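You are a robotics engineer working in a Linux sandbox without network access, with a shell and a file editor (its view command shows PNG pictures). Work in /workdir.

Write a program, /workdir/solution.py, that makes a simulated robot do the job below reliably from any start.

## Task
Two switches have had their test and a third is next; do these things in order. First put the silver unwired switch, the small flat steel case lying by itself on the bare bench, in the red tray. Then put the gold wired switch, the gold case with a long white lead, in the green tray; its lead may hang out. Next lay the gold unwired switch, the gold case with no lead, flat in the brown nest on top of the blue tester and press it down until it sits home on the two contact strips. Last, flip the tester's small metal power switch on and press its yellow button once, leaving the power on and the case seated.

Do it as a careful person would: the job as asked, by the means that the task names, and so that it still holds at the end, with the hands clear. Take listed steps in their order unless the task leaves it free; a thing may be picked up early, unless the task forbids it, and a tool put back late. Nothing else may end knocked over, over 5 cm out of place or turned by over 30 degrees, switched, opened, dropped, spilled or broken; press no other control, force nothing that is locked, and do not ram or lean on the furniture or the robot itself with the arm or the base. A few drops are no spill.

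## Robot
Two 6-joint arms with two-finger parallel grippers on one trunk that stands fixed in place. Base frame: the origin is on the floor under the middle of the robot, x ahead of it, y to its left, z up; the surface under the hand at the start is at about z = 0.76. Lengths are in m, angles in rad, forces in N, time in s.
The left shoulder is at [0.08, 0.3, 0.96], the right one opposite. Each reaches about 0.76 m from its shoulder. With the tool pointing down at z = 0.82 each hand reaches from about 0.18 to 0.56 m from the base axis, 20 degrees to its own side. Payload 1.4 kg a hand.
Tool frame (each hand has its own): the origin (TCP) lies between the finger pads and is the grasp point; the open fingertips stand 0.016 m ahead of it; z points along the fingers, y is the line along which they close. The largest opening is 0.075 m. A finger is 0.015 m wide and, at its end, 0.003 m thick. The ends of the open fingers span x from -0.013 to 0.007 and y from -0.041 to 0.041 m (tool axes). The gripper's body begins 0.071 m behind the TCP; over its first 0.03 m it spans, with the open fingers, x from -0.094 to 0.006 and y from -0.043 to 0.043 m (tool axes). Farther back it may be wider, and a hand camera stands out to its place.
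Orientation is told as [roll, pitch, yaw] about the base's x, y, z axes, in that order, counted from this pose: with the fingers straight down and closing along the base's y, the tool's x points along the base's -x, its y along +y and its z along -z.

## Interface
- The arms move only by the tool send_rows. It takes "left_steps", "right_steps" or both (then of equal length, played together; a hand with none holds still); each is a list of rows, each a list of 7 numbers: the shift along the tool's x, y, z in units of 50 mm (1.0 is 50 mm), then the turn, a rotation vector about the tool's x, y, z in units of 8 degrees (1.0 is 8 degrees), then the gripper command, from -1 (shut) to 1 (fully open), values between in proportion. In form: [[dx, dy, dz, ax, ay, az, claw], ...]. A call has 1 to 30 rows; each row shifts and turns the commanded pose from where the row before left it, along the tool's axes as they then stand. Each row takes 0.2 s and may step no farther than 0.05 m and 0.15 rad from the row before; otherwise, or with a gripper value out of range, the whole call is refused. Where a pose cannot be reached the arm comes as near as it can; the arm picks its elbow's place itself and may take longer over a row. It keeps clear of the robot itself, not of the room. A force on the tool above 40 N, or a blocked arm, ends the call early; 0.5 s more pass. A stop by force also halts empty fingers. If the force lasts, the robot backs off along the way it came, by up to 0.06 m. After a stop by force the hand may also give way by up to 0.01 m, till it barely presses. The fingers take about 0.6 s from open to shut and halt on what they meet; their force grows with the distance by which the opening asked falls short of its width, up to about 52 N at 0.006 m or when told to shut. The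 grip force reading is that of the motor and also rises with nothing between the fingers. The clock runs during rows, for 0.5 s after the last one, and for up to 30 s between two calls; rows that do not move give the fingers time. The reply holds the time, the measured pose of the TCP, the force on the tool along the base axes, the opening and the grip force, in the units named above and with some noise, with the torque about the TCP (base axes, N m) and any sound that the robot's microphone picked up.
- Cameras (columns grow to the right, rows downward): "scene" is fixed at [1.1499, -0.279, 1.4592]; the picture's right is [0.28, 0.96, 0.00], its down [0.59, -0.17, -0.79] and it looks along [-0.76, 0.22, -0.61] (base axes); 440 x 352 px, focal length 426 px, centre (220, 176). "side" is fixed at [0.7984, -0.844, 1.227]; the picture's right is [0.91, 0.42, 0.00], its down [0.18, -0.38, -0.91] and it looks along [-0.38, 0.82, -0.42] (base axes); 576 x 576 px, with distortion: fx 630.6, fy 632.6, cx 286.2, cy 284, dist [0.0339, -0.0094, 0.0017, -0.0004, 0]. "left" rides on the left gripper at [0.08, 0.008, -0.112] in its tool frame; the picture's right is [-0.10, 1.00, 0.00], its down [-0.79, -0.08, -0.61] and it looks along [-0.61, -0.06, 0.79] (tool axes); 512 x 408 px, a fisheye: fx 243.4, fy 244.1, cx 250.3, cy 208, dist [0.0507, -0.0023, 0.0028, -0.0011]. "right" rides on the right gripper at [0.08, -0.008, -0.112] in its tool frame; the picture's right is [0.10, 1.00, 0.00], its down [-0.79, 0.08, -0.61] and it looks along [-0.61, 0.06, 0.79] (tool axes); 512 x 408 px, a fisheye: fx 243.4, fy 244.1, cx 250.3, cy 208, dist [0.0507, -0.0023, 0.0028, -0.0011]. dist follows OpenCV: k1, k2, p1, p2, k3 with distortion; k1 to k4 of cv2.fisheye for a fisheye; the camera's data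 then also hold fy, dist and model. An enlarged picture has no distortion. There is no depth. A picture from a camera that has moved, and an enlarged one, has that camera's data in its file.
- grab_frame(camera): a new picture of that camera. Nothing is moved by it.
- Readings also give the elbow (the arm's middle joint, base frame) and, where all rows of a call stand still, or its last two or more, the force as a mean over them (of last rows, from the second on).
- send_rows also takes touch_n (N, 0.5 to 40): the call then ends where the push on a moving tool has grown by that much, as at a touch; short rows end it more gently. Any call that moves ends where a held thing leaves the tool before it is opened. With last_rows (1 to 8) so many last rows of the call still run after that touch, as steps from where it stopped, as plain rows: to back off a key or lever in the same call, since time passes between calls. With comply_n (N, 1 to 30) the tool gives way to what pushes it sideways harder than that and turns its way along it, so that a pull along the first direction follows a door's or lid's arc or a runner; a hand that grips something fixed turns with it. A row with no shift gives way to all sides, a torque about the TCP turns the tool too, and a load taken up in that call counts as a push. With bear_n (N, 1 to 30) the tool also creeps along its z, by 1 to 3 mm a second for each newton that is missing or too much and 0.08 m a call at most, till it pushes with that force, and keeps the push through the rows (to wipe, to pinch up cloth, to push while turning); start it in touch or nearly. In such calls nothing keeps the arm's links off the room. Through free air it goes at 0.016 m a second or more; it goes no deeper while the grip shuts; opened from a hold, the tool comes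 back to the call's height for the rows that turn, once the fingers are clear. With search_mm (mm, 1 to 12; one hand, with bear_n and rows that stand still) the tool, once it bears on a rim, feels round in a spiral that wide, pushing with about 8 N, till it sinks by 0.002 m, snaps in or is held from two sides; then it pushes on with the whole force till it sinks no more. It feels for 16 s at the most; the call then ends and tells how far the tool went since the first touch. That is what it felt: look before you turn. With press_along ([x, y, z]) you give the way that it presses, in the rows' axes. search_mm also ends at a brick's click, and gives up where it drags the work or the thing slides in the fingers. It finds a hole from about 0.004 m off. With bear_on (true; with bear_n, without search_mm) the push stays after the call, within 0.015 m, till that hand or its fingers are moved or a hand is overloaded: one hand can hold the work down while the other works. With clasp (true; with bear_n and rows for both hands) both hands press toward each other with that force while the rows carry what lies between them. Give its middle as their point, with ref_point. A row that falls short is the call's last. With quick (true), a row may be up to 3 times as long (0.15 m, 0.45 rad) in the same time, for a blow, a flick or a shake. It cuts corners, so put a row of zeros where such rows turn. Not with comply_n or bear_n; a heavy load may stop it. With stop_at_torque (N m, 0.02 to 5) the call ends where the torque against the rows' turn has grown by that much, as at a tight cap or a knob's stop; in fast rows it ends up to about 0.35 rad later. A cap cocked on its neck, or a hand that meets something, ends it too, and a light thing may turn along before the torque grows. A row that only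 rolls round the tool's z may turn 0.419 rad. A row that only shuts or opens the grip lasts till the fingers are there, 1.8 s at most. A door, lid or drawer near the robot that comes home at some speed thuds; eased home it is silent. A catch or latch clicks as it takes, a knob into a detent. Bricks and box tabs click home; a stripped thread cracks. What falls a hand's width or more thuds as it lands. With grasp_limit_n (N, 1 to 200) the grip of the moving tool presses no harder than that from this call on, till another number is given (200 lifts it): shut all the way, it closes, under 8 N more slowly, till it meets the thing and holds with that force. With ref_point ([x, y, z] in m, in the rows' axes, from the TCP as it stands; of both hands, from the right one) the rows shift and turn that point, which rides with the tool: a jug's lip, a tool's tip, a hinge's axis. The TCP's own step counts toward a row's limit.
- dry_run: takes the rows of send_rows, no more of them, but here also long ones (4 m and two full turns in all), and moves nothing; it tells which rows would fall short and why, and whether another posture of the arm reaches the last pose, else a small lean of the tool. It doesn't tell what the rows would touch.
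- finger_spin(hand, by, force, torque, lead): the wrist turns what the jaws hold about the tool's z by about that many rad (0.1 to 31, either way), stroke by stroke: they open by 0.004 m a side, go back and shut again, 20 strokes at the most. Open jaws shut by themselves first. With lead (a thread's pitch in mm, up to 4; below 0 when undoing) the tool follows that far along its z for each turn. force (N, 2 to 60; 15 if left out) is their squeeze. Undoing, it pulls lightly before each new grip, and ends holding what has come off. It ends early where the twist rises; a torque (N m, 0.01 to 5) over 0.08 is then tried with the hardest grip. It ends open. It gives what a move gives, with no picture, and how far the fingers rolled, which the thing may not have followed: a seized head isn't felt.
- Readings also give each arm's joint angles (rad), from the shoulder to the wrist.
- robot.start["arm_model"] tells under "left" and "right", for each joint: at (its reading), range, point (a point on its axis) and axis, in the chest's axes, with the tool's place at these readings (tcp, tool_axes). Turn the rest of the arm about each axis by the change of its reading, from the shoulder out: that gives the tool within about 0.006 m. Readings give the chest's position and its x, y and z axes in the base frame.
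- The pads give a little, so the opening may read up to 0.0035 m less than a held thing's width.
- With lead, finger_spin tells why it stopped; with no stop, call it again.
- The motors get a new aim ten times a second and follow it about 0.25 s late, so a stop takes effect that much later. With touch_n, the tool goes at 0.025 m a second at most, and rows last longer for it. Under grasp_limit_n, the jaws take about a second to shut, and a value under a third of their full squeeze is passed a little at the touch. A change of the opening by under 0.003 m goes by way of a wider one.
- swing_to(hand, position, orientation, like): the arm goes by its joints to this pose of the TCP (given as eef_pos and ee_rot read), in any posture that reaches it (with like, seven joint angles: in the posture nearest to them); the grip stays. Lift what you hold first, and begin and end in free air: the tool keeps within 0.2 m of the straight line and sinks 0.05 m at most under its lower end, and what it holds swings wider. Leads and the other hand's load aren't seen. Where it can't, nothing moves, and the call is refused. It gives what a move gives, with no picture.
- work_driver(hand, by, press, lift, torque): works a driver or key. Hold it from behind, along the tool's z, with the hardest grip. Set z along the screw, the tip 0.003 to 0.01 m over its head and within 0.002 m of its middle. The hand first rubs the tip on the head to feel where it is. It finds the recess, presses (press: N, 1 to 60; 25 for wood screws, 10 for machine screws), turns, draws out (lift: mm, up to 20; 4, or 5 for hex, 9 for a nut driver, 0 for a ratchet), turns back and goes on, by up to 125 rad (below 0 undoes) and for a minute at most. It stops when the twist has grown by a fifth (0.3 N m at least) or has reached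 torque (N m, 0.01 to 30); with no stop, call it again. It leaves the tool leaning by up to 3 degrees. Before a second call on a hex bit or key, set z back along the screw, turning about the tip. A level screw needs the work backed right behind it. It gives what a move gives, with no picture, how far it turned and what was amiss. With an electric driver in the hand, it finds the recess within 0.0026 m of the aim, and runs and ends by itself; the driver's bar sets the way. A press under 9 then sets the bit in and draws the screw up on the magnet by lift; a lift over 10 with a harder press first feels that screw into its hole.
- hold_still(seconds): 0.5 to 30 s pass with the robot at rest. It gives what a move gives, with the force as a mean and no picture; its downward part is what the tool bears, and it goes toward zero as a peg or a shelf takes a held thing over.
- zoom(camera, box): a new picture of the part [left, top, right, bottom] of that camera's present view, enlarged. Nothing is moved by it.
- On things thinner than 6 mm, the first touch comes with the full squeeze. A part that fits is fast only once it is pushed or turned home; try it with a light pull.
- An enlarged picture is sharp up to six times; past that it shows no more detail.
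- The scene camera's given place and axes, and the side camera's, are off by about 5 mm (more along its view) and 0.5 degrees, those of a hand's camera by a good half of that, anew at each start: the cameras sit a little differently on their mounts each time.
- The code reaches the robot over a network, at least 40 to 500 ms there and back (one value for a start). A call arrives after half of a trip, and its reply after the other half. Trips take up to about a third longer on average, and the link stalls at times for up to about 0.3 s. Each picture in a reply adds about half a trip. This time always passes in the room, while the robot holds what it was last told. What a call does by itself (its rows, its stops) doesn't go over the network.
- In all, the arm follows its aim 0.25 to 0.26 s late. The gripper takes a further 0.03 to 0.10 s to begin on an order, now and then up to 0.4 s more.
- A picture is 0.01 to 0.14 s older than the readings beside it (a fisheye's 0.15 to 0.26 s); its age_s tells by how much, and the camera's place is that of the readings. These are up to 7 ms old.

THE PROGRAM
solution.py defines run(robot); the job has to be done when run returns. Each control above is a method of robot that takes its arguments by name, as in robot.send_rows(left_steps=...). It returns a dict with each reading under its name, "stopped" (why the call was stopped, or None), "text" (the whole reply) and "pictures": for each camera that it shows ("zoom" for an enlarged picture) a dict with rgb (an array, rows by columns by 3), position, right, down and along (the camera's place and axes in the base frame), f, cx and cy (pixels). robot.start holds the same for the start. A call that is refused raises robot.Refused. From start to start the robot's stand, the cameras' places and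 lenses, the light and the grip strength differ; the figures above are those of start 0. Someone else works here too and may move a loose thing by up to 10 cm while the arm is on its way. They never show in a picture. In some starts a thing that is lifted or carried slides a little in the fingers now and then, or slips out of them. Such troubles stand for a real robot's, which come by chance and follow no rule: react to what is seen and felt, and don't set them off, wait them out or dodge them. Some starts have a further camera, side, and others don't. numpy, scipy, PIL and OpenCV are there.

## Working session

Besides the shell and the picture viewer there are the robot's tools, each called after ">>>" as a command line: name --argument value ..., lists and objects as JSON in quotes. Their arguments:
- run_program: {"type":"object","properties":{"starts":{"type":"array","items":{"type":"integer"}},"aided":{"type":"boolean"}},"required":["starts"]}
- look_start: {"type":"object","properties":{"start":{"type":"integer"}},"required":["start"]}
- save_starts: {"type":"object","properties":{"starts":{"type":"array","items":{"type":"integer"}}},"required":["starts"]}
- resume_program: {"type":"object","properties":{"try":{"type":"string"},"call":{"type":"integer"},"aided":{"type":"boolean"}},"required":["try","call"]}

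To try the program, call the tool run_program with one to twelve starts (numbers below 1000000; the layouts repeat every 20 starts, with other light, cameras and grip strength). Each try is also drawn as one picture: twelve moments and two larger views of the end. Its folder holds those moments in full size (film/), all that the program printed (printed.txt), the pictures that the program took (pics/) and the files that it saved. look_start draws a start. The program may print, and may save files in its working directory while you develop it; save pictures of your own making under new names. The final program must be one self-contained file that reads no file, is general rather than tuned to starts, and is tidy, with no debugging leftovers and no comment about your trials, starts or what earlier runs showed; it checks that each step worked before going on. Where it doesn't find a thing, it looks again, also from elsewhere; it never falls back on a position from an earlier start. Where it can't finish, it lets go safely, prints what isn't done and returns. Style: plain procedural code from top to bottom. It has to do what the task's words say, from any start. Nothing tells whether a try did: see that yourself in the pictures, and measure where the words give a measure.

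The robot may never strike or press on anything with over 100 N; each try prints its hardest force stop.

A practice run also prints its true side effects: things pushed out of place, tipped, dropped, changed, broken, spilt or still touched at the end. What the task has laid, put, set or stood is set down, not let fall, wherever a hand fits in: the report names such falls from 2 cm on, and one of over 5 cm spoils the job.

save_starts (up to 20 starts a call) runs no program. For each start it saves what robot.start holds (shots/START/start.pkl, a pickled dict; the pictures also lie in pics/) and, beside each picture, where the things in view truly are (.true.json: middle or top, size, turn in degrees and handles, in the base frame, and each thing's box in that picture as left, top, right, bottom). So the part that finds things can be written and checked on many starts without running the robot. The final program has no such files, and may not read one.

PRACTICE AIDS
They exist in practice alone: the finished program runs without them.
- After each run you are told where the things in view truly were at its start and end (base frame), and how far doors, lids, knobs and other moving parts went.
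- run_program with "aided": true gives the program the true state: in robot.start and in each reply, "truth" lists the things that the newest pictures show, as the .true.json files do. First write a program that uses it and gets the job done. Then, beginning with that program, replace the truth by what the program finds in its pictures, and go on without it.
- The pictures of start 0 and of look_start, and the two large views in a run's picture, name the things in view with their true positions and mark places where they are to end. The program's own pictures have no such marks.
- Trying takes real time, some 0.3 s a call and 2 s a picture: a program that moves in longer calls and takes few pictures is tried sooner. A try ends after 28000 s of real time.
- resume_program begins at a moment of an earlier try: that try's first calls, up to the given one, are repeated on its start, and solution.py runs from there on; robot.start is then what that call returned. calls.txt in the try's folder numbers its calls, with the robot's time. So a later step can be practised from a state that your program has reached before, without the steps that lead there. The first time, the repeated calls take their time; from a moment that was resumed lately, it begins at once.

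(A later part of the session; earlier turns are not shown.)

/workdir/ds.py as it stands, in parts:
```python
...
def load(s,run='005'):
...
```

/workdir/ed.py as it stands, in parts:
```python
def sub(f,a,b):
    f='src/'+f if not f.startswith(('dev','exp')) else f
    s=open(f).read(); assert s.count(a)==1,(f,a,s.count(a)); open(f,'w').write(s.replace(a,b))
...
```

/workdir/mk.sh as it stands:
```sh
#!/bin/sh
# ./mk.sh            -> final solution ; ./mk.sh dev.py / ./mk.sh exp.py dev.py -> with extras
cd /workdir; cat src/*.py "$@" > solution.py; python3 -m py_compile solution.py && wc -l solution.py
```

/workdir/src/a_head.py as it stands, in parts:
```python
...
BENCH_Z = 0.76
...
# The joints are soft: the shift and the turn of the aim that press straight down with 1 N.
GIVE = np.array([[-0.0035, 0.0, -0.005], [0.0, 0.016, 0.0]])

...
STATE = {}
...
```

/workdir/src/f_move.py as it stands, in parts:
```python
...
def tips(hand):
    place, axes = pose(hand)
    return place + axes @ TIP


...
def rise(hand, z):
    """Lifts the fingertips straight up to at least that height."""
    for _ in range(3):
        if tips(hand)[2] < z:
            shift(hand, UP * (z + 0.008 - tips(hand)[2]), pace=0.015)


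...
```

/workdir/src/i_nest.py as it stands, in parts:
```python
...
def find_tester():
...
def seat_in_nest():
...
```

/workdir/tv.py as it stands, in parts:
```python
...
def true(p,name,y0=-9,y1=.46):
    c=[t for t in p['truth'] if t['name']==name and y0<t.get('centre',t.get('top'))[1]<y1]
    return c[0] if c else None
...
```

```bash
cd /workdir && cat src/g_pick.py src/h_tray.py src/i_nest.py src/j_run.py
```

```text
# ---------------------------------------------------------------- finding and picking

def lookouts(hand, near=None):
    """Moves the hand to one lookout over its side of the bench after another,
    beginning over near, and yields the picture from each."""
    side = np.sign(SHOULDERS[hand][1])
    spots = [(x, side * y) for x, y in ((0.47, 0.25), (0.38, 0.25), (0.56, 0.22), (0.47, 0.1),
                                        (0.37, 0.08), (0.47, 0.4), (0.34, 0.38), (0.3, 0.22))]
    if near is not None:
        spots = [near[:2] - (0.02, 0)] + sorted(spots, key=lambda s: np.linalg.norm(s - near[:2]))
    for x, y in spots:
        point = np.array([x, y, BENCH_Z + 0.17])
        choices = [tool_axes(0, tilt) for tilt in (-0.4, -0.5, -0.6, -0.7, -0.8, -0.9)]
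        axes = next((a for a in choices if reaches(hand, point, a)), None)
        if axes is not None:
            rise(hand, BENCH_Z + 0.11)
            go(hand, point, axes, within=0.03)
            yield look(hand)


def flat_poses(yaws=np.radians(np.arange(-90, 90, 10))):
    return [turn(UP * yaw) for yaw in yaws]


def within(point, outline, margin=0.0):
    return all(low - margin < value < high + margin for value, (low, high) in zip(point, outline))


def over_tester(point):
    if STATE["tester"] is None:
        return False
    return within(from_nest(point), PANEL, 0.01) and from_nest(point)[2] > -NEST_HEIGHT / 2


def on_ground(hand, cam, point):
    """The middle of a case that is seen in line with point: on the tester, or else on the bench."""
    pixel = project(cam, point)
    if STATE["tester"]:
        place = on_plane(cam, pixel, STATE["tester"]["centre"][2])
        if over_tester(place):
            return place
    return on_plane(cam, pixel, STATE[hand]["bench"] + CASE[2])


def find_case(hand, metal, wired):
    """The case of that kind that lies most by itself, or else near where it last was."""
    near, z = STATE[hand]["case at"], STATE[hand]["bench"] + CASE[2]
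    for cam in lookouts(hand, near):
        spots = [(on_ground(hand, cam, place), crowding)
                 for place, crowding in spot_cases(cam, metal, z + CASE[2])]
        if near is None:
            ranks = [crowding / 0.35 for _, crowding in spots]
        else:
            ranks = [crowding + np.linalg.norm((place - near)[:2]) / 0.25 for place, crowding in spots]
        tries = [(spots[i][0], 0.012) for i in np.argsort(ranks)[:3] if ranks[i] < 1]
        if near is not None:
            height = STATE["tester"]["centre"][2] if over_tester(near) else z
            tries.append((np.r_[near[:2], height], 0.035))
        for place, slack in tries:
            close, raised = look_closely(hand, place, slack + 0.023), over_tester(place)
            case = fit_case(close, metal, place, flat_poses(), slack, raised)
            if case and (metal != "gold" or raised or has_lead(cam, case["centre"]) == wired):
                STATE[hand]["case at"] = case["centre"]
                return case
    raise Amiss("the case was not found")


def see_case(hand, metal, case, slack=0.016):
    """The case once more, within slack of where it was just seen."""
    poses = flat_poses(heading(case["axes"]) + np.array([-0.3, -0.15, 0, 0.15, 0.3]))
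    case = fit_case(look_closely(hand, case["centre"], slack + 0.015), metal, case["centre"], poses, slack)
    if case is None:
        raise Amiss("the case is no longer where it was")
    return case


def reaching_axes(hand, point, yaw):
    for tilt in TILTS[hand]:
        if reaches(hand, point, tool_axes(yaw, tilt)):
            return tool_axes(yaw, tilt)
    raise Amiss("the place is out of reach")


def grasp_axes(hand, case):
    """Tool axes that reach the case with the fingers at its ends, or else at its sides."""
    along = wrap(heading(case["axes"]), np.pi)
    return reaching_axes(hand, case["centre"], along if abs(along) < 1.05 else wrap(along + np.pi / 2, np.pi))


def grasp_point(hand, case):
    """On the case's ground and, since the fingers slant, a little past its middle."""
    return case["centre"] + turn(UP * heading(grasp_axes(hand, case))) @ [0.0025, 0, -CASE[2]]


def straddle(hand, case, opening):
    """Sets the open fingertips on the ground at both sides of a case."""
    foot = grasp_point(hand, case)
    go(hand, foot + 0.036 * UP, grasp_axes(hand, case), opening)
    shift(hand, np.r_[(foot - tips(hand))[:2], -0.018])
    lower_onto(hand, foot)


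def close_on_case(hand):
    grip(hand, 0)
    if not 0.014 < width(hand) < 0.028:
        raise Amiss("the fingers did not close on the case")
    STATE[hand]["loaded"] = True


def pick(hand, metal, case):
    """Takes a case from the bench, looking again at each stage of the way down."""
    for height, slack in ((0.065, 0.035), (0.04, 0.016)):
        go(hand, case["centre"] + height * UP, grasp_axes(hand, case), 0.044, 0.012)
        case = take_as_level(hand, see_case(hand, metal, case, slack))
    if abs(case["centre"][2] - BENCH_Z) < 0.025:
        STATE[hand]["bench"] = case["centre"][2] - CASE[2]
    straddle(hand, case, 0.044)
    case = see_case(hand, metal, case)
    off = turn(UP * heading(pose(hand)[1])).T @ (grasp_point(hand, case) - tips(hand))
    if np.any(np.abs(off) > (0.006, 0.009, 0.007)):
        raise Amiss("the fingers came down beside the case")
    STATE[hand]["taken from"] = tips(hand)
    close_on_case(hand)


def set_down(hand, point):
    """Lowers the held case onto the ground at point and lets go."""
    shift(hand, np.r_[(point - tips(hand))[:2], -0.6 * np.clip(tips(hand)[2] - point[2] - 0.02, 0, 1)])
    lower_onto(hand, point)
    if tips(hand)[2] > point[2] + 0.018:
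        raise Amiss("something is in the way of the case")
    grip(hand, width(hand) + 0.012)
    rise(hand, point[2] + 0.07)


def put_back(hand, yaw=0.0):
    """Sets the held case down again where it was taken from the bench."""
    point = STATE[hand]["taken from"]
    rise(hand, tips(hand)[2] + 0.015)
    go(hand, np.r_[point[:2], tips(hand)[2]], reaching_axes(hand, point, yaw), within=0.015)
    set_down(hand, point)


# ---------------------------------------------------------------- the trays

def see_tray(colour):
    return spot_tray(look("right"), colour, STATE["right"]["bench"])


def find_tray(colour, near=None):
    """A tray seen whole; a glimpse of it tells where to look next."""
    for cam in lookouts("right", near):
        tray = spot_tray(cam, colour, STATE["right"]["bench"])
        if tray and tray["whole"] < 0.8 and next(lookouts("right", tray["centre"]), None):
            tray = see_tray(colour)
        if tray and tray["whole"] > 0.5:
            return tray
    raise Amiss(f"the {colour} tray was not found")


def bring_over_tray(colour, tray):
    """Carries the held case just over the tray's rim to its middle; gives the tray as it stands."""
    clear = STATE["right"]["bench"] + TRAY_HEIGHT + 0.015
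    for _ in range(4):
        rise("right", clear)
        over = np.r_[tray["centre"][:2], clear + 0.008]
        go("right", over, reaching_axes("right", tray["centre"], 0), within=0.02)
        tray = see_tray(colour) or find_tray(colour, tray["centre"])
        if np.linalg.norm((tray["centre"] - tips("right"))[:2]) < 0.015:
            return tray
    raise Amiss(f"the hand did not get over the {colour} tray")


def lies_in(tray, case):
    off = tray["axes"].T @ (case["centre"] - tray["centre"])
    return bool(np.all(np.abs(off[:2]) < TRAY) and off[2] < TRAY_HEIGHT - 0.01)


def put_in_tray(metal, wired, colour):
    tray = STATE[colour] = find_tray(colour, STATE[colour]["centre"] if colour in STATE else None)
    if not STATE["right"]["loaded"]:
        case = find_case("right", metal, wired)
        if lies_in(tray, case):
            return
        pick("right", metal, case)
    tray = STATE[colour] = bring_over_tray(colour, tray)
    set_down("right", tray["centre"] + 0.003 * UP)
    case = see_case("right", metal, {"centre": STATE["right"]["case at"] + CASE[2] * UP,
                                     "axes": np.eye(3)}, 0.025)
    if not lies_in(see_tray(colour) or find_tray(colour, tray["centre"]), case):
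        raise Amiss(f"the case is not in the {colour} tray")


# ---------------------------------------------------------------- the tester

def on_tester(point):
    return STATE["tester"]["centre"] + STATE["tester"]["axes"] @ point


def from_nest(point):
    return STATE["tester"]["axes"].T @ (point - STATE["tester"]["centre"])


def tester_axes(point):
    return reaching_axes("left", on_tester(point), heading(STATE["tester"]["axes"]))


def find_tester():
    near = STATE["tester"] and on_tester(np.array([-0.1, -0.03, 0]))
    for cam in lookouts("left", near):
        tester = spot_tester(cam)
        if tester and tester["support"] > 0.6:
            STATE["tester"] = take_as_level("left", {**tester, "seen from": pose("left")[0]})
            return
    raise Amiss("the tester was not found")


def see_tester(close=None):
    """Looks at the tester once more, from the left hand over it."""
    cams = [look("left")] + ([close] if close else [])
    seen = fit_tester(cams, STATE["tester"]["centre"], STATE["tester"]["axes"])
    if seen is None or seen["support"] < 0.55:
        seen = spot_tester(cams[0])
    if seen is None or seen["support"] < 0.5:
        raise Amiss("the tester is not in view")
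    STATE["tester"] = {**seen, "seen from": pose("left")[0]}


def aim_at_nest(distances):
    """Where the left fingertips must go for the held case to lie in the pocket.

    The case's distance from the camera is hard to see, so distances gathers it from every look.
    """
    middle = tips("left") + CASE[2] * UP
    close = look_closely("left", middle - 0.006 * UP, 0.033)
    case = fit_held_case(close, middle, turn(UP * heading(pose("left")[1])))
    if case is None:
        put_back("left")
        raise Amiss("the case hung askew in the fingers")
    sight = case["centre"] - close["position"]
    distances.append(np.linalg.norm(sight))
    centre = close["position"] + unit(sight) * np.median(distances[-3:])
    see_tester(close)
    return tips("left") + on_tester(CASE[2] * UP) - centre


def lay_in_nest():
    """Carries the held case over the nest, steers it down to the pocket and lets go.

    The fingers would jam in the pocket, so they open just above its rim.
    """
    before, distances, height = STATE["tester"], [], RIM_Z + 0.002
    rise("left", before["centre"][2] + 0.02)
    go("left", before["centre"] + 0.035 * UP, tester_axes(0.035 * UP))
    see_tester()
    STATE["tester"] = take_as_still("left", before, take_as_level("left", STATE["tester"]))
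    for _ in range(5):
        goal = aim_at_nest(distances)
        go("left", goal + 0.042 * UP, tester_axes(0.035 * UP))
        shift("left", np.r_[(goal - tips("left"))[:2], -0.012])
        for stage in (0.027, 0.019):
            descend("left", goal, stage)
            goal = aim_at_nest(distances)
        descend("left", goal, height)
        if np.all(np.abs(goal + height * UP - tips("left")) < 0.0015):
            grip("left", width("left") + 0.006)
            if width("left") > 2 * CASE[1] + 0.002:
                rise("left", goal[2] + 0.035)
                return
            close_on_case("left")
        rise("left", goal[2] + 0.025)
    raise Amiss("the case could not be brought over the pocket")


def see_on_tester(place):
    """The gold case near a place on the tester, in the tester's own axes; or None."""
    place = np.r_[place[:2], CASE[2] + (0 if within(place, NEST) else PANEL_Z)]
    close = look_closely("left", on_tester(place), 0.037)
    see_tester(close)
    base = STATE["tester"]["axes"]
    poses = [base @ turn([0, tilt, 0]) @ axes for axes in flat_poses() for tilt in (0, 0.17)]
    case = fit_case(close, "gold", on_tester(place), poses, 0.016, sunk=True)
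    return case and {"centre": from_nest(case["centre"]), "axes": base.T @ case["axes"]}


def is_seated(case):
    """Whether a case lies flat in the pocket.

    On the near rim it would seem to be in place too, but its top would slope away.
    """
    return bool(case and np.all(np.abs(case["centre"][:2]) < SEAT_PLAY) and case["axes"][0, 2] < 0.04)


def hover_over(point, axes, opening):
    rise("left", on_tester(point)[2] + 0.03)
    go("left", on_tester(point) + 0.042 * UP, axes, opening)
    see_tester()


def come_down_on(point, axes, opening):
    """Brings the left fingertips straight down to a point of the tester."""
    for _ in range(4):
        hover_over(point, axes, opening)
        spot = on_tester(point)
        shift("left", np.r_[(spot - tips("left"))[:2], -0.016])
        descend("left", spot, 0.008)
        if np.abs(spot - tips("left"))[:2].max() < 0.0025:
            descend("left", spot, 0.001)
            return
    raise Amiss("the fingers could not be brought to the place")


def press_on(point, newtons):
    """Presses down once on a point of the tester with the shut fingertips; gives the force felt."""
    # The aim goes back as it goes down, so the tips start a little ahead.
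    come_down_on(point + (0.0015, 0, 0), tester_axes(point + 0.04 * UP), 0)
    felt = press("left", newtons)
    rise("left", on_tester(point)[2] + 0.035)
    return felt


def pick_from_tester(place):
    """Takes the gold case up again from near a place on the tester."""
    hover_over(place, tester_axes(place + 0.04 * UP), 0.04)
    case = see_on_tester(place)
    if case is None:
        raise Amiss("the case is no longer where it was")
    case = {"centre": on_tester(case["centre"]), "axes": STATE["tester"]["axes"] @ case["axes"]}
    foot = from_nest(grasp_point("left", case))
    come_down_on(foot + 0.011 * UP, grasp_axes("left", case), 0.04)
    lower_onto("left", on_tester(foot))
    close_on_case("left")


def take_gold_case():
    """Picks up the gold unwired case by its ends, turning it on the bench first if need be."""
    for _ in range(4):
        case = find_case("left", "gold", False)
        if over_tester(case["centre"]):
            pick_from_tester(from_nest(case["centre"]))
        else:
            pick("left", "gold", case)
        if width("left") > CASE[0] + CASE[1] - 0.001:
            return
        put_back("left", heading(pose("left")[1]) - 0.8 * np.sign(wrap(heading(case["axes"]), np.pi)))
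    raise Amiss("the case could not be gripped by its ends")


def seat_in_nest():
    find_tester()
    middle, case, last = np.zeros(3), None, STATE["left"]["case at"]
    if not STATE["left"]["loaded"] and last is not None and over_tester(last):
        hover_over(middle, tester_axes(0.04 * UP), 0.04)
        case = see_on_tester(middle)
    if not is_seated(case):
        if not STATE["left"]["loaded"]:
            take_gold_case()
        lay_in_nest()
        case = see_on_tester(middle)
    if not is_seated(case):
        raise Amiss("the case does not lie in the pocket")
    if press_on(case["centre"] + CASE[2] * UP, 10) < 5:
        raise Amiss("the press on the case was not felt")
    if not is_seated(see_on_tester(middle)):
        raise Amiss("the case does not sit home")


def display_shows_text():
    """Whether the tester's display, blank without power, has dark letters on it."""
    xs, ys = (np.interp(np.linspace(0.15, 0.85, count), (0, 1), span)
              for count, span in zip((30, 150), DISPLAY))
    points = np.array([on_tester(np.array([x, y, DISPLAY_Z])) for x in xs for y in ys])
    close = look_closely("left", points.mean(0), 0.06)
    green = sample(close["rgb"][..., 1].astype(np.float32), project(close, points))
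    return np.mean(green < 0.6 * np.nanpercentile(green, 80)) > 0.04


def switch_on():
    """Pinches the power switch's lever and pushes it over till it clicks."""
    end = on_tester(LEVER + (0.02, 0, 0))
    way = end - SHOULDERS["left"]
    axes = reaching_axes("left", end, np.arctan2(way[1], way[0]))
    hover_over(LEVER, axes, 0.02)
    if display_shows_text():
        return
    come_down_on(LEVER, axes, 0.02)
    grip("left", 0)
    if not 0.003 < width("left") < 0.012:
        raise Amiss("the fingers did not close on the power switch")
    STATE["heard"] = False
    for _ in range(13):
        if not STATE["heard"]:
            shift("left", STATE["tester"]["axes"] @ [STEP, 0, STEP / 2], axes)
    grip("left", 0.02)
    hover_over(LEVER, axes, 0.02)
    if not display_shows_text():
        raise Amiss("the display stays blank")


def push_button():
    """Presses the yellow button, unless it has clicked already."""
    if not STATE["heard"]:
        press_on(BUTTON, 5)
    if not STATE["heard"]:
        raise Amiss("the button did not click")


# ---------------------------------------------------------------- the job

def back_off(hand):
    """Gets the hand free after a step went amiss; a held case stays held."""
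    if not STATE[hand]["loaded"] and width(hand) > 0.002:
        grip(hand, max(width(hand), 0.02))
    rise(hand, min(tips(hand)[2] + 0.05, BENCH_Z + 0.12))


def withdraw(hand):
    """Puts a case that is still held back where it was taken, and takes the hand out of the way."""
    if STATE[hand]["loaded"]:
        put_back(hand)
    rise(hand, BENCH_Z + 0.13)
    rest = np.array([0.4, SHOULDERS[hand][1], BENCH_Z + 0.18])
    go(hand, rest, tool_axes(0, -0.4), within=0.04)


def attempt(step, *args):
    """Whether a step worked; what went amiss is printed."""
    try:
        step(*args)
    except (Amiss, STATE["robot"].Refused) as trouble:
        print(f"{step.__name__}: {trouble}")
        return False
    return True


def run(robot):
    begin(robot)
    for hand in SHOULDERS:
        attempt(find_fingertips, hand)
    job = [
        ("silver unwired switch in the red tray", "right", put_in_tray, "silver", False, "red"),
        ("gold wired switch in the green tray", "right", put_in_tray, "gold", True, "green"),
        ("gold unwired switch seated in the nest", "left", seat_in_nest),
        ("power switch on", "left", switch_on),
        ("yellow button pressed", "left", push_button),
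    ]
    while job:
        _, hand, *step = job[0]
        STATE[hand]["case at"], STATE["heard"] = None, False
        for _ in range(6):
            if attempt(*step):
                job.pop(0)
                break
            attempt(back_off, hand)
        else:
            print("Not done:", "; ".join(name for name, *_ in job))
            break
    for hand in SHOULDERS:
        attempt(withdraw, hand)
```

```bash
cd /workdir && cat dev.py exp.py ev.py lg.sh show.py ed.py; ls runs | tail -30
```

```text
# ---- dev hooks
import pickle, time, traceback
np.set_printoptions(precision=4,suppress=True,linewidth=200)
DEV=dict(f=open('dev.txt','w'),pics=[],n=0,truth=None)
def say(*a): print(*a,file=DEV['f'],flush=True)
def rvd(A): return np.degrees(Rotation.from_matrix(A).as_rotvec()).round(1)
def brief(v):
    if isinstance(v,dict) and 'centre' in v: return f"<{(v['centre']*1000).round(1)} {rvd(v['axes'])} "+' '.join(f'{k}={v[k]:.2f}' for k in('support','match','whole') if k in v)+'>'
    if isinstance(v,dict): return 'cam'
    if isinstance(v,np.ndarray) and v.shape==(3,): return str((v*1000).round(1))
    if isinstance(v,np.ndarray) and v.shape==(3,3): return 'R'+str(rvd(v@DOWN))
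    if isinstance(v,(list,tuple)): return '['+' '.join(brief(x) for x in v[:4])+']'
    if isinstance(v,float): return '%.4f'%v
    return str(v)
def truths(r,hand):
    t=r.get('truth')
    if not t: return ''
    t=t if isinstance(t,list) else t['things']; DEV['truth']=t; o=[]
    for x in t:
        if x['name'] in('unwired switch','wired switch') and x['centre'][1]<.46 and (x['centre'][1]>.08)==(hand=='left'): o.append(f"{x['name'][:3]}{[round(v*1000) for v in x['centre']]} y{x['yaw']:.0f} t{x['tilt']}")
        if x['name'] in('tester power switch','test button') and abs(x['now']-(-18 if 'sw' in x['name'] else 0))>1e-4: o.append(f"{x['name'][-6:]}={x['now']}")
    return ' '.join(o)
class Spy:
    def __init__(s,robot): s.robot=robot; s.start=robot.start; s.Refused=robot.Refused
    def __getattr__(s,name):
        def call(**k):
            r=getattr(s.robot,name)(**k); DEV['n']+=1
            if name=='send_rows':
                h='left' if 'left_steps' in k else 'right'
                extra=[l for l in r['text'].split('\n') if not l.startswith(('left_','right_','chest','t:')) and 'allow a turn' not in l]
                say(f"  {DEV['n']} {h[0]} t={r['t']} p={(np.array(r[h+'_eef_pos'])*1000).round(1)} r={np.degrees(r[h+'_ee_rot']).round(1)} F={np.round(r.get(h+'_mean force',r[h+'_wrist_force']),1)} w={r[h+'_grip_width']*1000:.1f}",r['stopped'] or '',*extra)
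            elif 'pictures' in r:
                say(f"  {DEV['n']} {name} #{len(DEV['pics'])}",truths(r,k.get('camera')))
                for c in r['pictures'].values(): DEV['pics'].append({'cam':corrected(k['camera'],c) if k['camera'] in SHOULDERS else c,'pose':pose(k['camera']) if k['camera'] in SHOULDERS else None,'truth':DEV['truth'],'n':DEV['n']})
            return r
        return call
def spy(name,enter=False):
    f=globals()[name]
    def g(*a,**k):
        if enter: say('>',name,*map(brief,a))
        try: r=f(*a,**k)
        except Amiss as e:
            if enter: say('!',name,e)
            raise
        if r is not None or not enter: say('=',name,brief(r))
        return r
    g.__name__=name; globals()[name]=g
for n in 'fit_case fit_held_case is_seated spot_tester spot_tray has_lead take_as_level take_as_still'.split(): spy(n)
for n in 'find_fingertips find_case pick lower_onto press find_tray put_in_tray bring_over_tray set_down find_tester lay_in_nest aim_at_nest see_on_tester pick_from_tester put_back press_on seat_in_nest take_gold_case switch_on display_shows_text push_button back_off withdraw come_down_on'.split():
    if n in globals(): spy(n,True)
_run=run
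def run(robot):
    try:
        spy_=Spy(robot); _run(spy_); spy_.grab_frame(camera='scene'); spy_.zoom(camera='scene',box=[220,220,352,352]); say('offsets',*[brief(STATE[h]['offset'])+str(rvd(STATE[h]['twist'])) for h in SHOULDERS])
    except Exception: say(traceback.format_exc()); print(traceback.format_exc()[-150:])
    finally:
        for p in DEV['pics']:
            p['cam']={k:v for k,v in p['cam'].items() if k not in('tones','gold','silver')}
        pickle.dump(DEV['pics'],open('pics.pkl','wb'))
# ---- experiment: lay the case with offsets, look, re-pick
def run(robot):
    begin(robot); attempt(find_fingertips,'left')
    offs=[(-5,0),(5,0),(0,5),(0,-4.5),(-8,3),(9,-8),(2,-42),(45,10),(0,0)]
    global aim_at_nest
    aim=aim_at_nest; cur=[np.zeros(3)]
    aim_at_nest=lambda d: aim(d)+cur[0]
    def one():
        find_tester()
        if not STATE['left']['loaded']: take_gold_case()
        lay_in_nest(); is_seated(see_on_tester(np.zeros(3)))
    for o in offs:
        say('### offset',o); cur[0]=np.r_[o,0]*1e-3
        for _ in range(3):
            try: one(); break
            except Amiss as e: say('#### amiss',e); attempt(back_off,'left')
    attempt(seat_in_nest); attempt(withdraw,'left')
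# ev.py RUN : per start, the calls per step, the troubles, and where the cases were just before the picks
import sys,glob,re
for d in sorted(glob.glob(f'runs/{sys.argv[1]}_start*'),key=lambda d:int(d.split('start')[1])):
    txt=open(d+'/dev.txt').read(); out=[]
    for m in re.finditer(r'> pick (\w+) (\w+) <\[ *(\S+) +(\S+) +(\S+?) *\] \[ *(\S+) +(\S+) +(\S+?) *\]',txt):
        out.append(f"{m[2][0]}({float(m[3]):.0f},{float(m[4]):.0f},{float(m[5]):.0f},y{float(m[8]):.0f})")
    print(d.split('start')[1],*out,'aims',txt.count('> aim_at_nest'),'hov',txt.count('> come_down_on'),'press',re.findall(r'= press (\S+?)0*\n',txt),'oor',txt.count('out of reach'),'heard',re.findall(r'heard: (\w+)',txt),sorted(set(re.findall(r'\n! \w+ (.*)',txt))))
#!/bin/sh
# lg.sh RUN START FROMPATTERN [N]
grep -v "^> see_t\|^= see_t\|^> aim\|File\|\^\|~~\|^    " runs/$1_start$2/dev.txt | awk -v p="$3" '$0~p{f=1} f' | sed 's/ t=[0-9.]*//; s/  */ /g; s/support=/s/g; s/match=/m/g' | head -n ${4:-200} | cut -c1-150
from tv import *
import sys
P=pics(sys.argv[1],sys.argv[2]); ii=[int(a) for a in sys.argv[5:]]
sheet([P[i]['cam']['rgb'] for i in ii],int(sys.argv[3]),int(sys.argv[4]),labels=ii)
def sub(f,a,b):
    f='src/'+f if not f.startswith(('dev','exp')) else f
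    s=open(f).read(); assert s.count(a)==1,(f,a,s.count(a)); open(f,'w').write(s.replace(a,b))
def between(f,a,b,new):
    f='src/'+f; s=open(f).read(); i=s.index(a); j=s.index(b,i) if b else len(s); open(f,'w').write(s[:i]+new+s[j:])
007_start1
007_start4
008_start1
008_start2
009_start1
010_start1
010_start2
010_start6
011_start2
011_start6
012_start0
012_start10
012_start12
012_start15
012_start17
012_start18
012_start19
012_start6
013_start0
013_start2
014_start0
014_start2
015_start20
015_start21
015_start22
015_start23
015_start24
015_start25
015_start26
015_start27
```

```bash
cd /workdir && cat t15.py; python3 t15.py 012 015; python3 ev.py 015; ls runs/015_start20; cat runs/015_start20/printed.txt | head -30
```

```text
import re,glob,sys,numpy as np
for d in sorted(sum([glob.glob(f'runs/{r}_start*') for r in sys.argv[1:]],[])):
    txt=open(d+'/dev.txt').read()
    for m in re.finditer(r'> press left 10\n',txt):
        a,b=txt[:m.start()],txt[m.end():]
        U=lambda t:[list(map(int,x.split(','))) for x in re.findall(r'unw\[(.*?)\]',t)]
        P=lambda t:[(np.array(p.split(),float),np.array(r.split(),float),np.array(f.split(),float)) for p,r,f in re.findall(r' l t=\S+ p=\[(.*?)\] r=\[(.*?)\] F=\[(.*?)\]',t)]
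        n=600 if U(a)[-1][0]<625 else 650; p0=P(a)[-1]; p1,p2=P(b)[:2]
        print(d[5:],'x',U(a)[-1][0]-n,'->',U(b)[0][0]-n,'read',(p1[0]-p0[0]).round(1),'pitch',p0[1][1],round(p1[1][1]-p0[1][1],1),'F',p0[2][0],p1[2][[0,2]])
012_start0 x 1 -> 1 read [-1.6 -1.7 -4.8] pitch -45.8 -0.3 F -1.2 [-3.   8.2]
012_start10 x 2 -> 3 read [-1.3  0.1 -6.3] pitch -47.1 -0.1 F 1.2 [-1.   7.3]
012_start12 x 0 -> 1 read [-2.1 -1.3 -5.5] pitch -43.0 -0.1 F 1.5 [0.2 9.4]
012_start15 x -2 -> -1 read [-0.6 -1.3 -4.8] pitch -43.9 0.0 F -1.2 [-5.7  9.5]
012_start17 x -1 -> 0 read [-1.3 -0.4 -5.1] pitch -44.5 0.1 F 1.3 [-2.4  9.7]
012_start18 x 0 -> 2 read [ 0.2 -2.1 -3.9] pitch -44.0 -0.4 F -0.2 [-2.3  9. ]
012_start19 x 2 -> 3 read [-0.3  0.5 -4.8] pitch -43.9 -0.4 F 1.3 [ 1.3 10.5]
012_start6 x 0 -> 1 read [-0.1 -0.6 -4.7] pitch -41.6 -0.4 F -0.9 [-3.1  8.8]
015_start20 x 1 -> 3 read [-0.1 -1.7 -3.9] pitch -45.4 -0.6 F -0.3 [1.1 9.1]
015_start21 x 1 -> 3 read [ 0.  -0.6 -3.5] pitch -41.0 -0.5 F -1.3 [-1.3 10.1]
015_start22 x 0 -> 1 read [-2.3  1.4 -6.5] pitch -36.7 0.4 F -0.7 [-3.4 11.8]
015_start23 x 1 -> 2 read [-0.8 -1.4 -4.8] pitch -44.6 -0.2 F -1.7 [-1.4  9. ]
015_start24 x 1 -> 3 read [-0.1  0.1 -4.2] pitch -43.7 -0.4 F 0.9 [-3.   9.7]
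015_start25 x 2 -> 3 read [-1.8 -0.7 -5.9] pitch -40.2 0.2 F 0.1 [-4.2 10.3]
015_start26 x 0 -> 1 read [-2.  -1.4 -6.3] pitch -41.5 0.1 F -3.3 [-3.1  8.3]
015_start27 x 2 -> 3 read [-1.2  0.3 -5.2] pitch -40.7 0.0 F 2.8 [-0.6 10.3]
20 s(566,-227,768,y2) g(574,-330,766,y3) g(517,227,763,y-1) aims 6 hov 3 press ['9.11', '5.45'] oor 0 heard ['click', 'click'] []
21 s(560,-125,770,y-3) g(575,-244,760,y-2) g(519,323,766,y-8) aims 3 hov 3 press ['10.12', '6.12'] oor 0 heard ['click', 'click'] []
22 s(486,-139,743,y2) g(522,-235,756,y2) g(464,333,761,y-1) aims 3 hov 3 press ['11.75', '6.55'] oor 0 heard ['click', 'click'] []
23 s(543,-238,751,y0) g(569,-346,756,y-0) g(516,228,765,y-1) aims 3 hov 3 press ['8.98', '4.49'] oor 0 heard ['click', 'click'] []
24 s(562,-123,781,y2) g(581,-238,766,y2) g(516,327,767,y-2) aims 3 hov 3 press ['9.69', '4.2'] oor 0 heard ['click', 'click'] []
25 s(557,-181,767,y-5) g(570,-297,762,y-3) g(518,282,755,y-0) aims 3 hov 3 press ['10.28', '5.79'] oor 0 heard ['click', 'click'] []
26 s(568,-232,759,y-2) g(570,-344,765,y-2) g(517,228,757,y0) aims 3 hov 3 press ['8.3', '5.46'] oor 0 heard ['click', 'click'] []
27 s(539,-143,752,y4) g(571,-235,755,y1) g(516,328,762,y-3) aims 3 hov 3 press ['10.34', '4.75'] oor 0 heard ['click', 'click'] []
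calls.txt
dev.txt
film
film.png
pics
pics.pkl
printed.txt
solution.py
```

```bash
cd /workdir
./lg.sh 015 21 "put_in_tray right|put_in_tray silver" 75
```

```text
> put_in_tray silver False red
> find_tray red None
 7 r p=[ 395.6 -300.3 889.5] r=[0.3 0.4 0. ] F=[-0.4 0.1 -2.2] w=0.0 
 8 r p=[ 466.6 -249.9 945.6] r=[ 0.3 -22.4 0.4] F=[ 1.8 -0.2 -0.8] w=0.0 
 9 grab_frame #4 unw[550, -130, 764] y-90 t0 wir[570, -240, 764] y-90 t0
= spot_tray <[448.9 -32.7 760. ] [ 0. 0. -3.3] whole=0.53>
 10 r p=[429.9 -32.6 953. ] r=[ 0.6 -24.2 -0.2] F=[-5.9 -5. -2.4] w=0.0 
 11 grab_frame #5 unw[550, -130, 764] y-90 t0 wir[570, -240, 764] y-90 t0
 12 grab_frame #6 unw[550, -130, 764] y-90 t0 wir[570, -240, 764] y-90 t0
= spot_tray <[430. -36.1 760. ] [ 0. 0. -4.2] whole=0.75>
= find_tray <[430. -36.1 760. ] [ 0. 0. -4.2] whole=0.75>
> find_case right silver False
 13 r p=[ 466.6 -251.4 943.6] r=[ -1.2 -22.4 -0.1] F=[5.6 0.8 1.3] w=0.0 
 14 grab_frame #7 unw[550, -130, 764] y-90 t0 wir[570, -240, 764] y-90 t0
 15 zoom #8 unw[550, -130, 764] y-90 t0 wir[570, -240, 764] y-90 t0
= fit_case <[ 560. -125.1 769.9] [ 1. -0.8 -3.1] s0.96 m0.77>
= find_case <[ 560. -125.1 769.9] [ 1. -0.8 -3.1] s0.96 m0.77>
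> pick right silver <[ 560. -125.1 769.9] [ 1. -0.8 -3.1] s0.96 m0.77>
 16 r p=[ 554.4 -123.3 858.9] r=[ 0.9 -29. -3.2] F=[-7.3 -3.6 0. ] w=43.8 
 17 zoom #9 unw[550, -130, 764] y-90 t0 wir[570, -240, 764] y-90 t0
= fit_case <[ 553. -122.5 766.1] [ 1.8 -5.3 -2.7] s0.86 m0.81>
= take_as_level <[ 544.4 -125.3 766.6] [ 0. -0. -2.7] s0.86 m0.81>
 18 r p=[ 541.1 -125.9 812.3] r=[ 1.9 -33. -3.7] F=[ 6.2 2.2 -1.9] w=43.8 
 19 zoom #10 unw[550, -130, 764] y-90 t0 wir[570, -240, 764] y-90 t0
= fit_case <[ 548.7 -126.5 766.7] [ 1.3 4.1 -2. ] s0.92 m0.86>
= take_as_level <[ 551.9 -127.6 767.4] [ 0. 0. -2.] s0.92 m0.86>
 20 r p=[ 553.3 -124.1 830.1] r=[ 4.4 -31.8 -4.3] F=[-6. -2. 0.9] w=43.8 
 21 r p=[ 547.6 -128.9 810.1] r=[ 2.9 -29. -3.7] F=[-4.7 -1.7 0.7] w=43.8 
 22 r p=[ 548.9 -128.5 792.8] r=[ 2.8 -28.6 -3.7] F=[-5.1 -1.7 1.3] w=43.8 
> lower_onto right [ 554.4 -127.7 763.4]
 23 r p=[ 549.4 -128.4 789. ] r=[ 2.7 -28.5 -3.6] F=[-5.9 -1.9 1.1] w=43.8 
 24 r p=[ 550.8 -127.4 785.4] r=[ 2.7 -28.6 -3.6] F=[-5.6 -2.1 1. ] w=43.8 
 25 r p=[ 551.3 -127.1 782.2] r=[ 2.8 -28.6 -3.6] F=[-4. -1.1 1.3] w=43.8 
 26 r p=[ 553.7 -126.4 780.9] r=[ 3. -29.1 -3.8] F=[-2.2 -0.5 2. ] w=43.8 
 27 r p=[ 554.5 -126.2 779.7] r=[ 3.2 -29.4 -3.9] F=[-0.9 0.1 3.4] w=43.8 
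 28 zoom #11 unw[550, -130, 764] y-90 t0 wir[570, -240, 764] y-90 t0
= fit_case <[ 552.1 -128.8 766.6] [-0.2 0.7 -2.1] s0.76 m0.85>
 29 r p=[ 554.9 -125.6 779.2] r=[ 3.4 -29.5 -3.8] F=[-3.4 -0.8 2.5] w=22.7 
 30 r p=[ 555. -125.6 779.2] r=[ 3.4 -29.5 -3.8] F=[-4.5 -1.2 2.6] w=22.7 
> bring_over_tray red <[430. -36.1 760. ] [ 0. 0. -4.2] whole=0.75>
 31 r p=[ 548.2 -127.5 822.5] r=[ 2.4 -27.5 -3.2] F=[ 0.2 0.1 -3.2] w=22.7 
 32 r p=[ 547.8 -127.6 843. ] r=[ 2.4 -27.5 -3.2] F=[ 1.3 0.2 -2.7] w=22.7 
 33 r p=[426.9 -35.5 846.6] r=[ 3.6 -29.8 -1.3] F=[ 5.1 4.2 -1. ] w=22.7 
 34 grab_frame #12 unw[424, -40, 829] y-87 t1 wir[570, -240, 764] y-90 t0
= spot_tray <[430.7 -45.1 763.4] [ 0. 0. -2.4] whole=0.53>
= bring_over_tray <[430.7 -45.1 763.4] [ 0. 0. -2.4] whole=0.53>
> set_down right [430.7 -45.1 766.4]
 35 r p=[430.5 -42.4 831.4] r=[ 4.8 -31.3 -2.4] F=[-0.5 0.5 2.2] w=22.7 
> lower_onto right [430.7 -45.1 766.4]
 36 r p=[429.2 -43.5 825.9] r=[ 4.5 -31.1 -2.2] F=[-0.2 0.6 2.1] w=22.7 
 37 r p=[427.5 -45.2 822.7] r=[ 4.5 -31.1 -2.2] F=[0.3 0.6 1.6] w=22.7 
 38 r p=[426.9 -45.9 818.6] r=[ 4.5 -31.1 -2.2] F=[0.2 0.6 2.2] w=22.7 
 39 r p=[426.4 -45.9 814. ] r=[ 4.4 -31.1 -2.2] F=[-0.1 0.1 2.3] w=22.7 
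 40 r p=[426.2 -45.9 810. ] r=[ 4.4 -31.1 -2.2] F=[-0.2 0.3 1.9] w=22.7 
 41 r p=[426.9 -45.5 805.8] r=[ 4.5 -31.1 -2.2] F=[-0.3 0.3 2.3] w=22.7 
 42 r p=[425.6 -45.7 802.3] r=[ 4.4 -31.1 -2.1] F=[0.1 0.2 2.5] w=22.7 
 43 r p=[425.9 -45.1 797.8] r=[ 4.4 -31.1 -2.1] F=[0.5 0.3 2.1] w=22.7 
 44 r p=[426.1 -45.4 793.2] r=[ 4.4 -31.1 -2.1] F=[-0.6 -0.2 2.1] w=22.7 
 45 r p=[426.3 -45. 790.1] r=[ 4.4 -31.1 -2.1] F=[-0.1 0.5 2. ] w=22.7 
 46 r p=[426.2 -45.3 785.9] r=[ 4.4 -31.1 -2.1] F=[0.5 0.8 2.2] w=22.7 
 47 r p=[426.6 -44.7 784.6] r=[ 4.6 -31.2 -2.2] F=[0.1 0.3 4.1] w=22.7 
 48 r p=[427.5 -44. 784.5] r=[ 4.7 -31.4 -2.3] F=[-0.4 -0.3 5.8] w=22.7 
 49 r p=[428. -43.8 783.8] r=[ 4.7 -31.6 -2.3] F=[-1.6 -1.1 4.5] w=35.1 
 50 r p=[423.6 -47.7 841. ] r=[ 3.2 -29.9 -1.4] F=[ 1. 0.6 -2.9] w=35.1 
 51 r p=[423.8 -47.5 860.4] r=[ 3.2 -30. -1.4] F=[ 0.9 0.2 -2.6] w=35.1 
 52 zoom #13 unw[425, -49, 768] y-87 t0 wir[570, -240, 764] y-90 t0
= fit_case <[423.9 -44.9 771.5] [0.6 0. 1.2] s0.89 m0.90>
 53 grab_frame #14 unw[425, -49, 768] y-87 t0 wir[570, -240, 764] y-90 t0
= spot_tray <[429.7 -45.8 763.4] [ 0. 0. -2.3] whole=0.69>
> put_in_tray gold True green
> find_tray green None
 54 r p=[423.6 -48.1 893.9] r=[ 3.2 -29.9 -1.4] F=[ 0.3 -0.1 -2.9] w=35.1 
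 55 r p=[ 466.7 -250.5 954.4] r=[ 4.1 -25.1 -2.6] F=[-5.5 -0.4 -1.8] w=35.1 
 56 grab_frame #15 unw[425, -49, 768] y-87 t0 wir[570, -240, 764] y-90 t0
= spot_tray <[ 427.5 -299.7 763.4] [ 0. 0. -2.] whole=0.50>
```

```bash
cd /workdir && python3 - <<'E'
import json,glob
f=sorted(glob.glob('shots/0/pics/*scene*.true.json')+glob.glob('shots/0/*scene*.true.json'))
print(f)
t=json.load(open(f[0])); t=t if isinstance(t,list) else t['things']
for x in t:
    if x['name'] not in ('unwired switch','wired switch') or x['centre'][1]<.4: print({k:v for k,v in x.items() if k!='box'})
E
```

```text
['shots/0/pics/000_scene.true.json']
{'name': 'unwired switch', 'centre': [0.55, -0.23, 0.764], 'size': [0.024, 0.019, 0.008], 'yaw': -90.0, 'tilt': 0, 'foot_top_z': [0.76, 0.768]}
{'name': 'red parts tray', 'top': [0.43, -0.15, 0.763], 'size': [0.136, 0.106], 'yaw': -90.0}
{'name': 'wired switch', 'centre': [0.57, -0.34, 0.764], 'size': [0.024, 0.019, 0.008], 'yaw': -90.0, 'tilt': 0, 'foot_top_z': [0.76, 0.768]}
{'name': 'green parts tray', 'top': [0.43, -0.4, 0.763], 'size': [0.136, 0.106], 'yaw': -90.0}
{'name': 'unwired switch', 'centre': [0.51, 0.23, 0.764], 'size': [0.024, 0.019, 0.008], 'yaw': -90.0, 'tilt': 0, 'foot_top_z': [0.76, 0.768]}
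{'name': 'tester nest', 'top': [0.65, 0.232, 0.83], 'size': [0.03, 0.025], 'yaw': -90.0}
{'name': 'tester power switch', 'centre': [0.643, 0.107, 0.839], 'handles': [[0.641, 0.107, 0.845]], 'moves': 'turns', 'axis': [0.0, 1.0, 0.0], 'pivot': [0.647, 0.107, 0.826], 'now': -18.0, 'shut_open': [-18.0, 18.0]}
{'name': 'test button', 'centre': [0.647, 0.16, 0.827], 'moves': 'slides', 'axis': [0.0, 0.0, -1.0], 'now': -0.0, 'shut_open': [0.0, 0.004]}
{'name': 'parts tray', 'centre': [0.43, -0.4, 0.78], 'size': [0.15, 0.12, 0.04], 'yaw': -90.0, 'tilt': 0, 'foot_top_z': [0.76, 0.8]}
{'name': 'parts tray', 'centre': [0.43, -0.15, 0.78], 'size': [0.15, 0.12, 0.04], 'yaw': -90.0, 'tilt': 0, 'foot_top_z': [0.76, 0.8]}
{'name': 'cooling fan switch', 'centre': [0.66, -0.186, 0.852], 'handles': [[0.658, -0.186, 0.858]], 'moves': 'turns', 'axis': [0.0, 1.0, 0.0], 'pivot': [0.664, -0.186, 0.839], 'now': -18.0, 'shut_open': [-18.0, 18.0]}
{'name': 'steel case', 'centre': [0.417, 0.581, 0.764], 'size': [0.024, 0.019, 0.008], 'yaw': -110.0, 'tilt': 0, 'foot_top_z': [0.76, 0.768]}
{'name': 'switch lead', 'centre': [0.699, -0.241, 0.812], 'corners': [[0.789, -0.096, 0.836], [0.789, -0.096, 0.836], [0.579, -0.334, 0.764], [0.621, -0.338, 0.769]], 'top_z': 0.843}
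{'name': 'heat dial', 'centre': [0.664, -0.131, 0.845], 'handles': [[0.664, -0.131, 0.85]], 'moves': 'turns', 'axis': [0.0, 0.0, -1.0], 'pivot': [0.664, -0.131, 0.835], 'now': 0.0, 'shut_open': [0.0, 180.0]}
```

```bash
cd /workdir && python3 - <<'E'
from ed import *
sub('a_head.py','GIVE = np.array([[-0.0035, 0.0, -0.005]','GIVE = np.array([[-0.0039, 0.0, -0.005]')
sub('i_nest.py','''def seat_in_nest():
    find_tester()
''','''def seat_in_nest():
    if STATE["tester"] is None:
        find_tester()
''')
sub('j_run.py','''    rise(hand, min(tips(hand)[2] + 0.05, BENCH_Z + 0.12))
''','''    rise(hand, min(tips(hand)[2] + 0.05, BENCH_Z + 0.12))
    if hand == "left":
        find_tester()
''')
E
./mk.sh dev.py
```

```text
1293 solution.py
```

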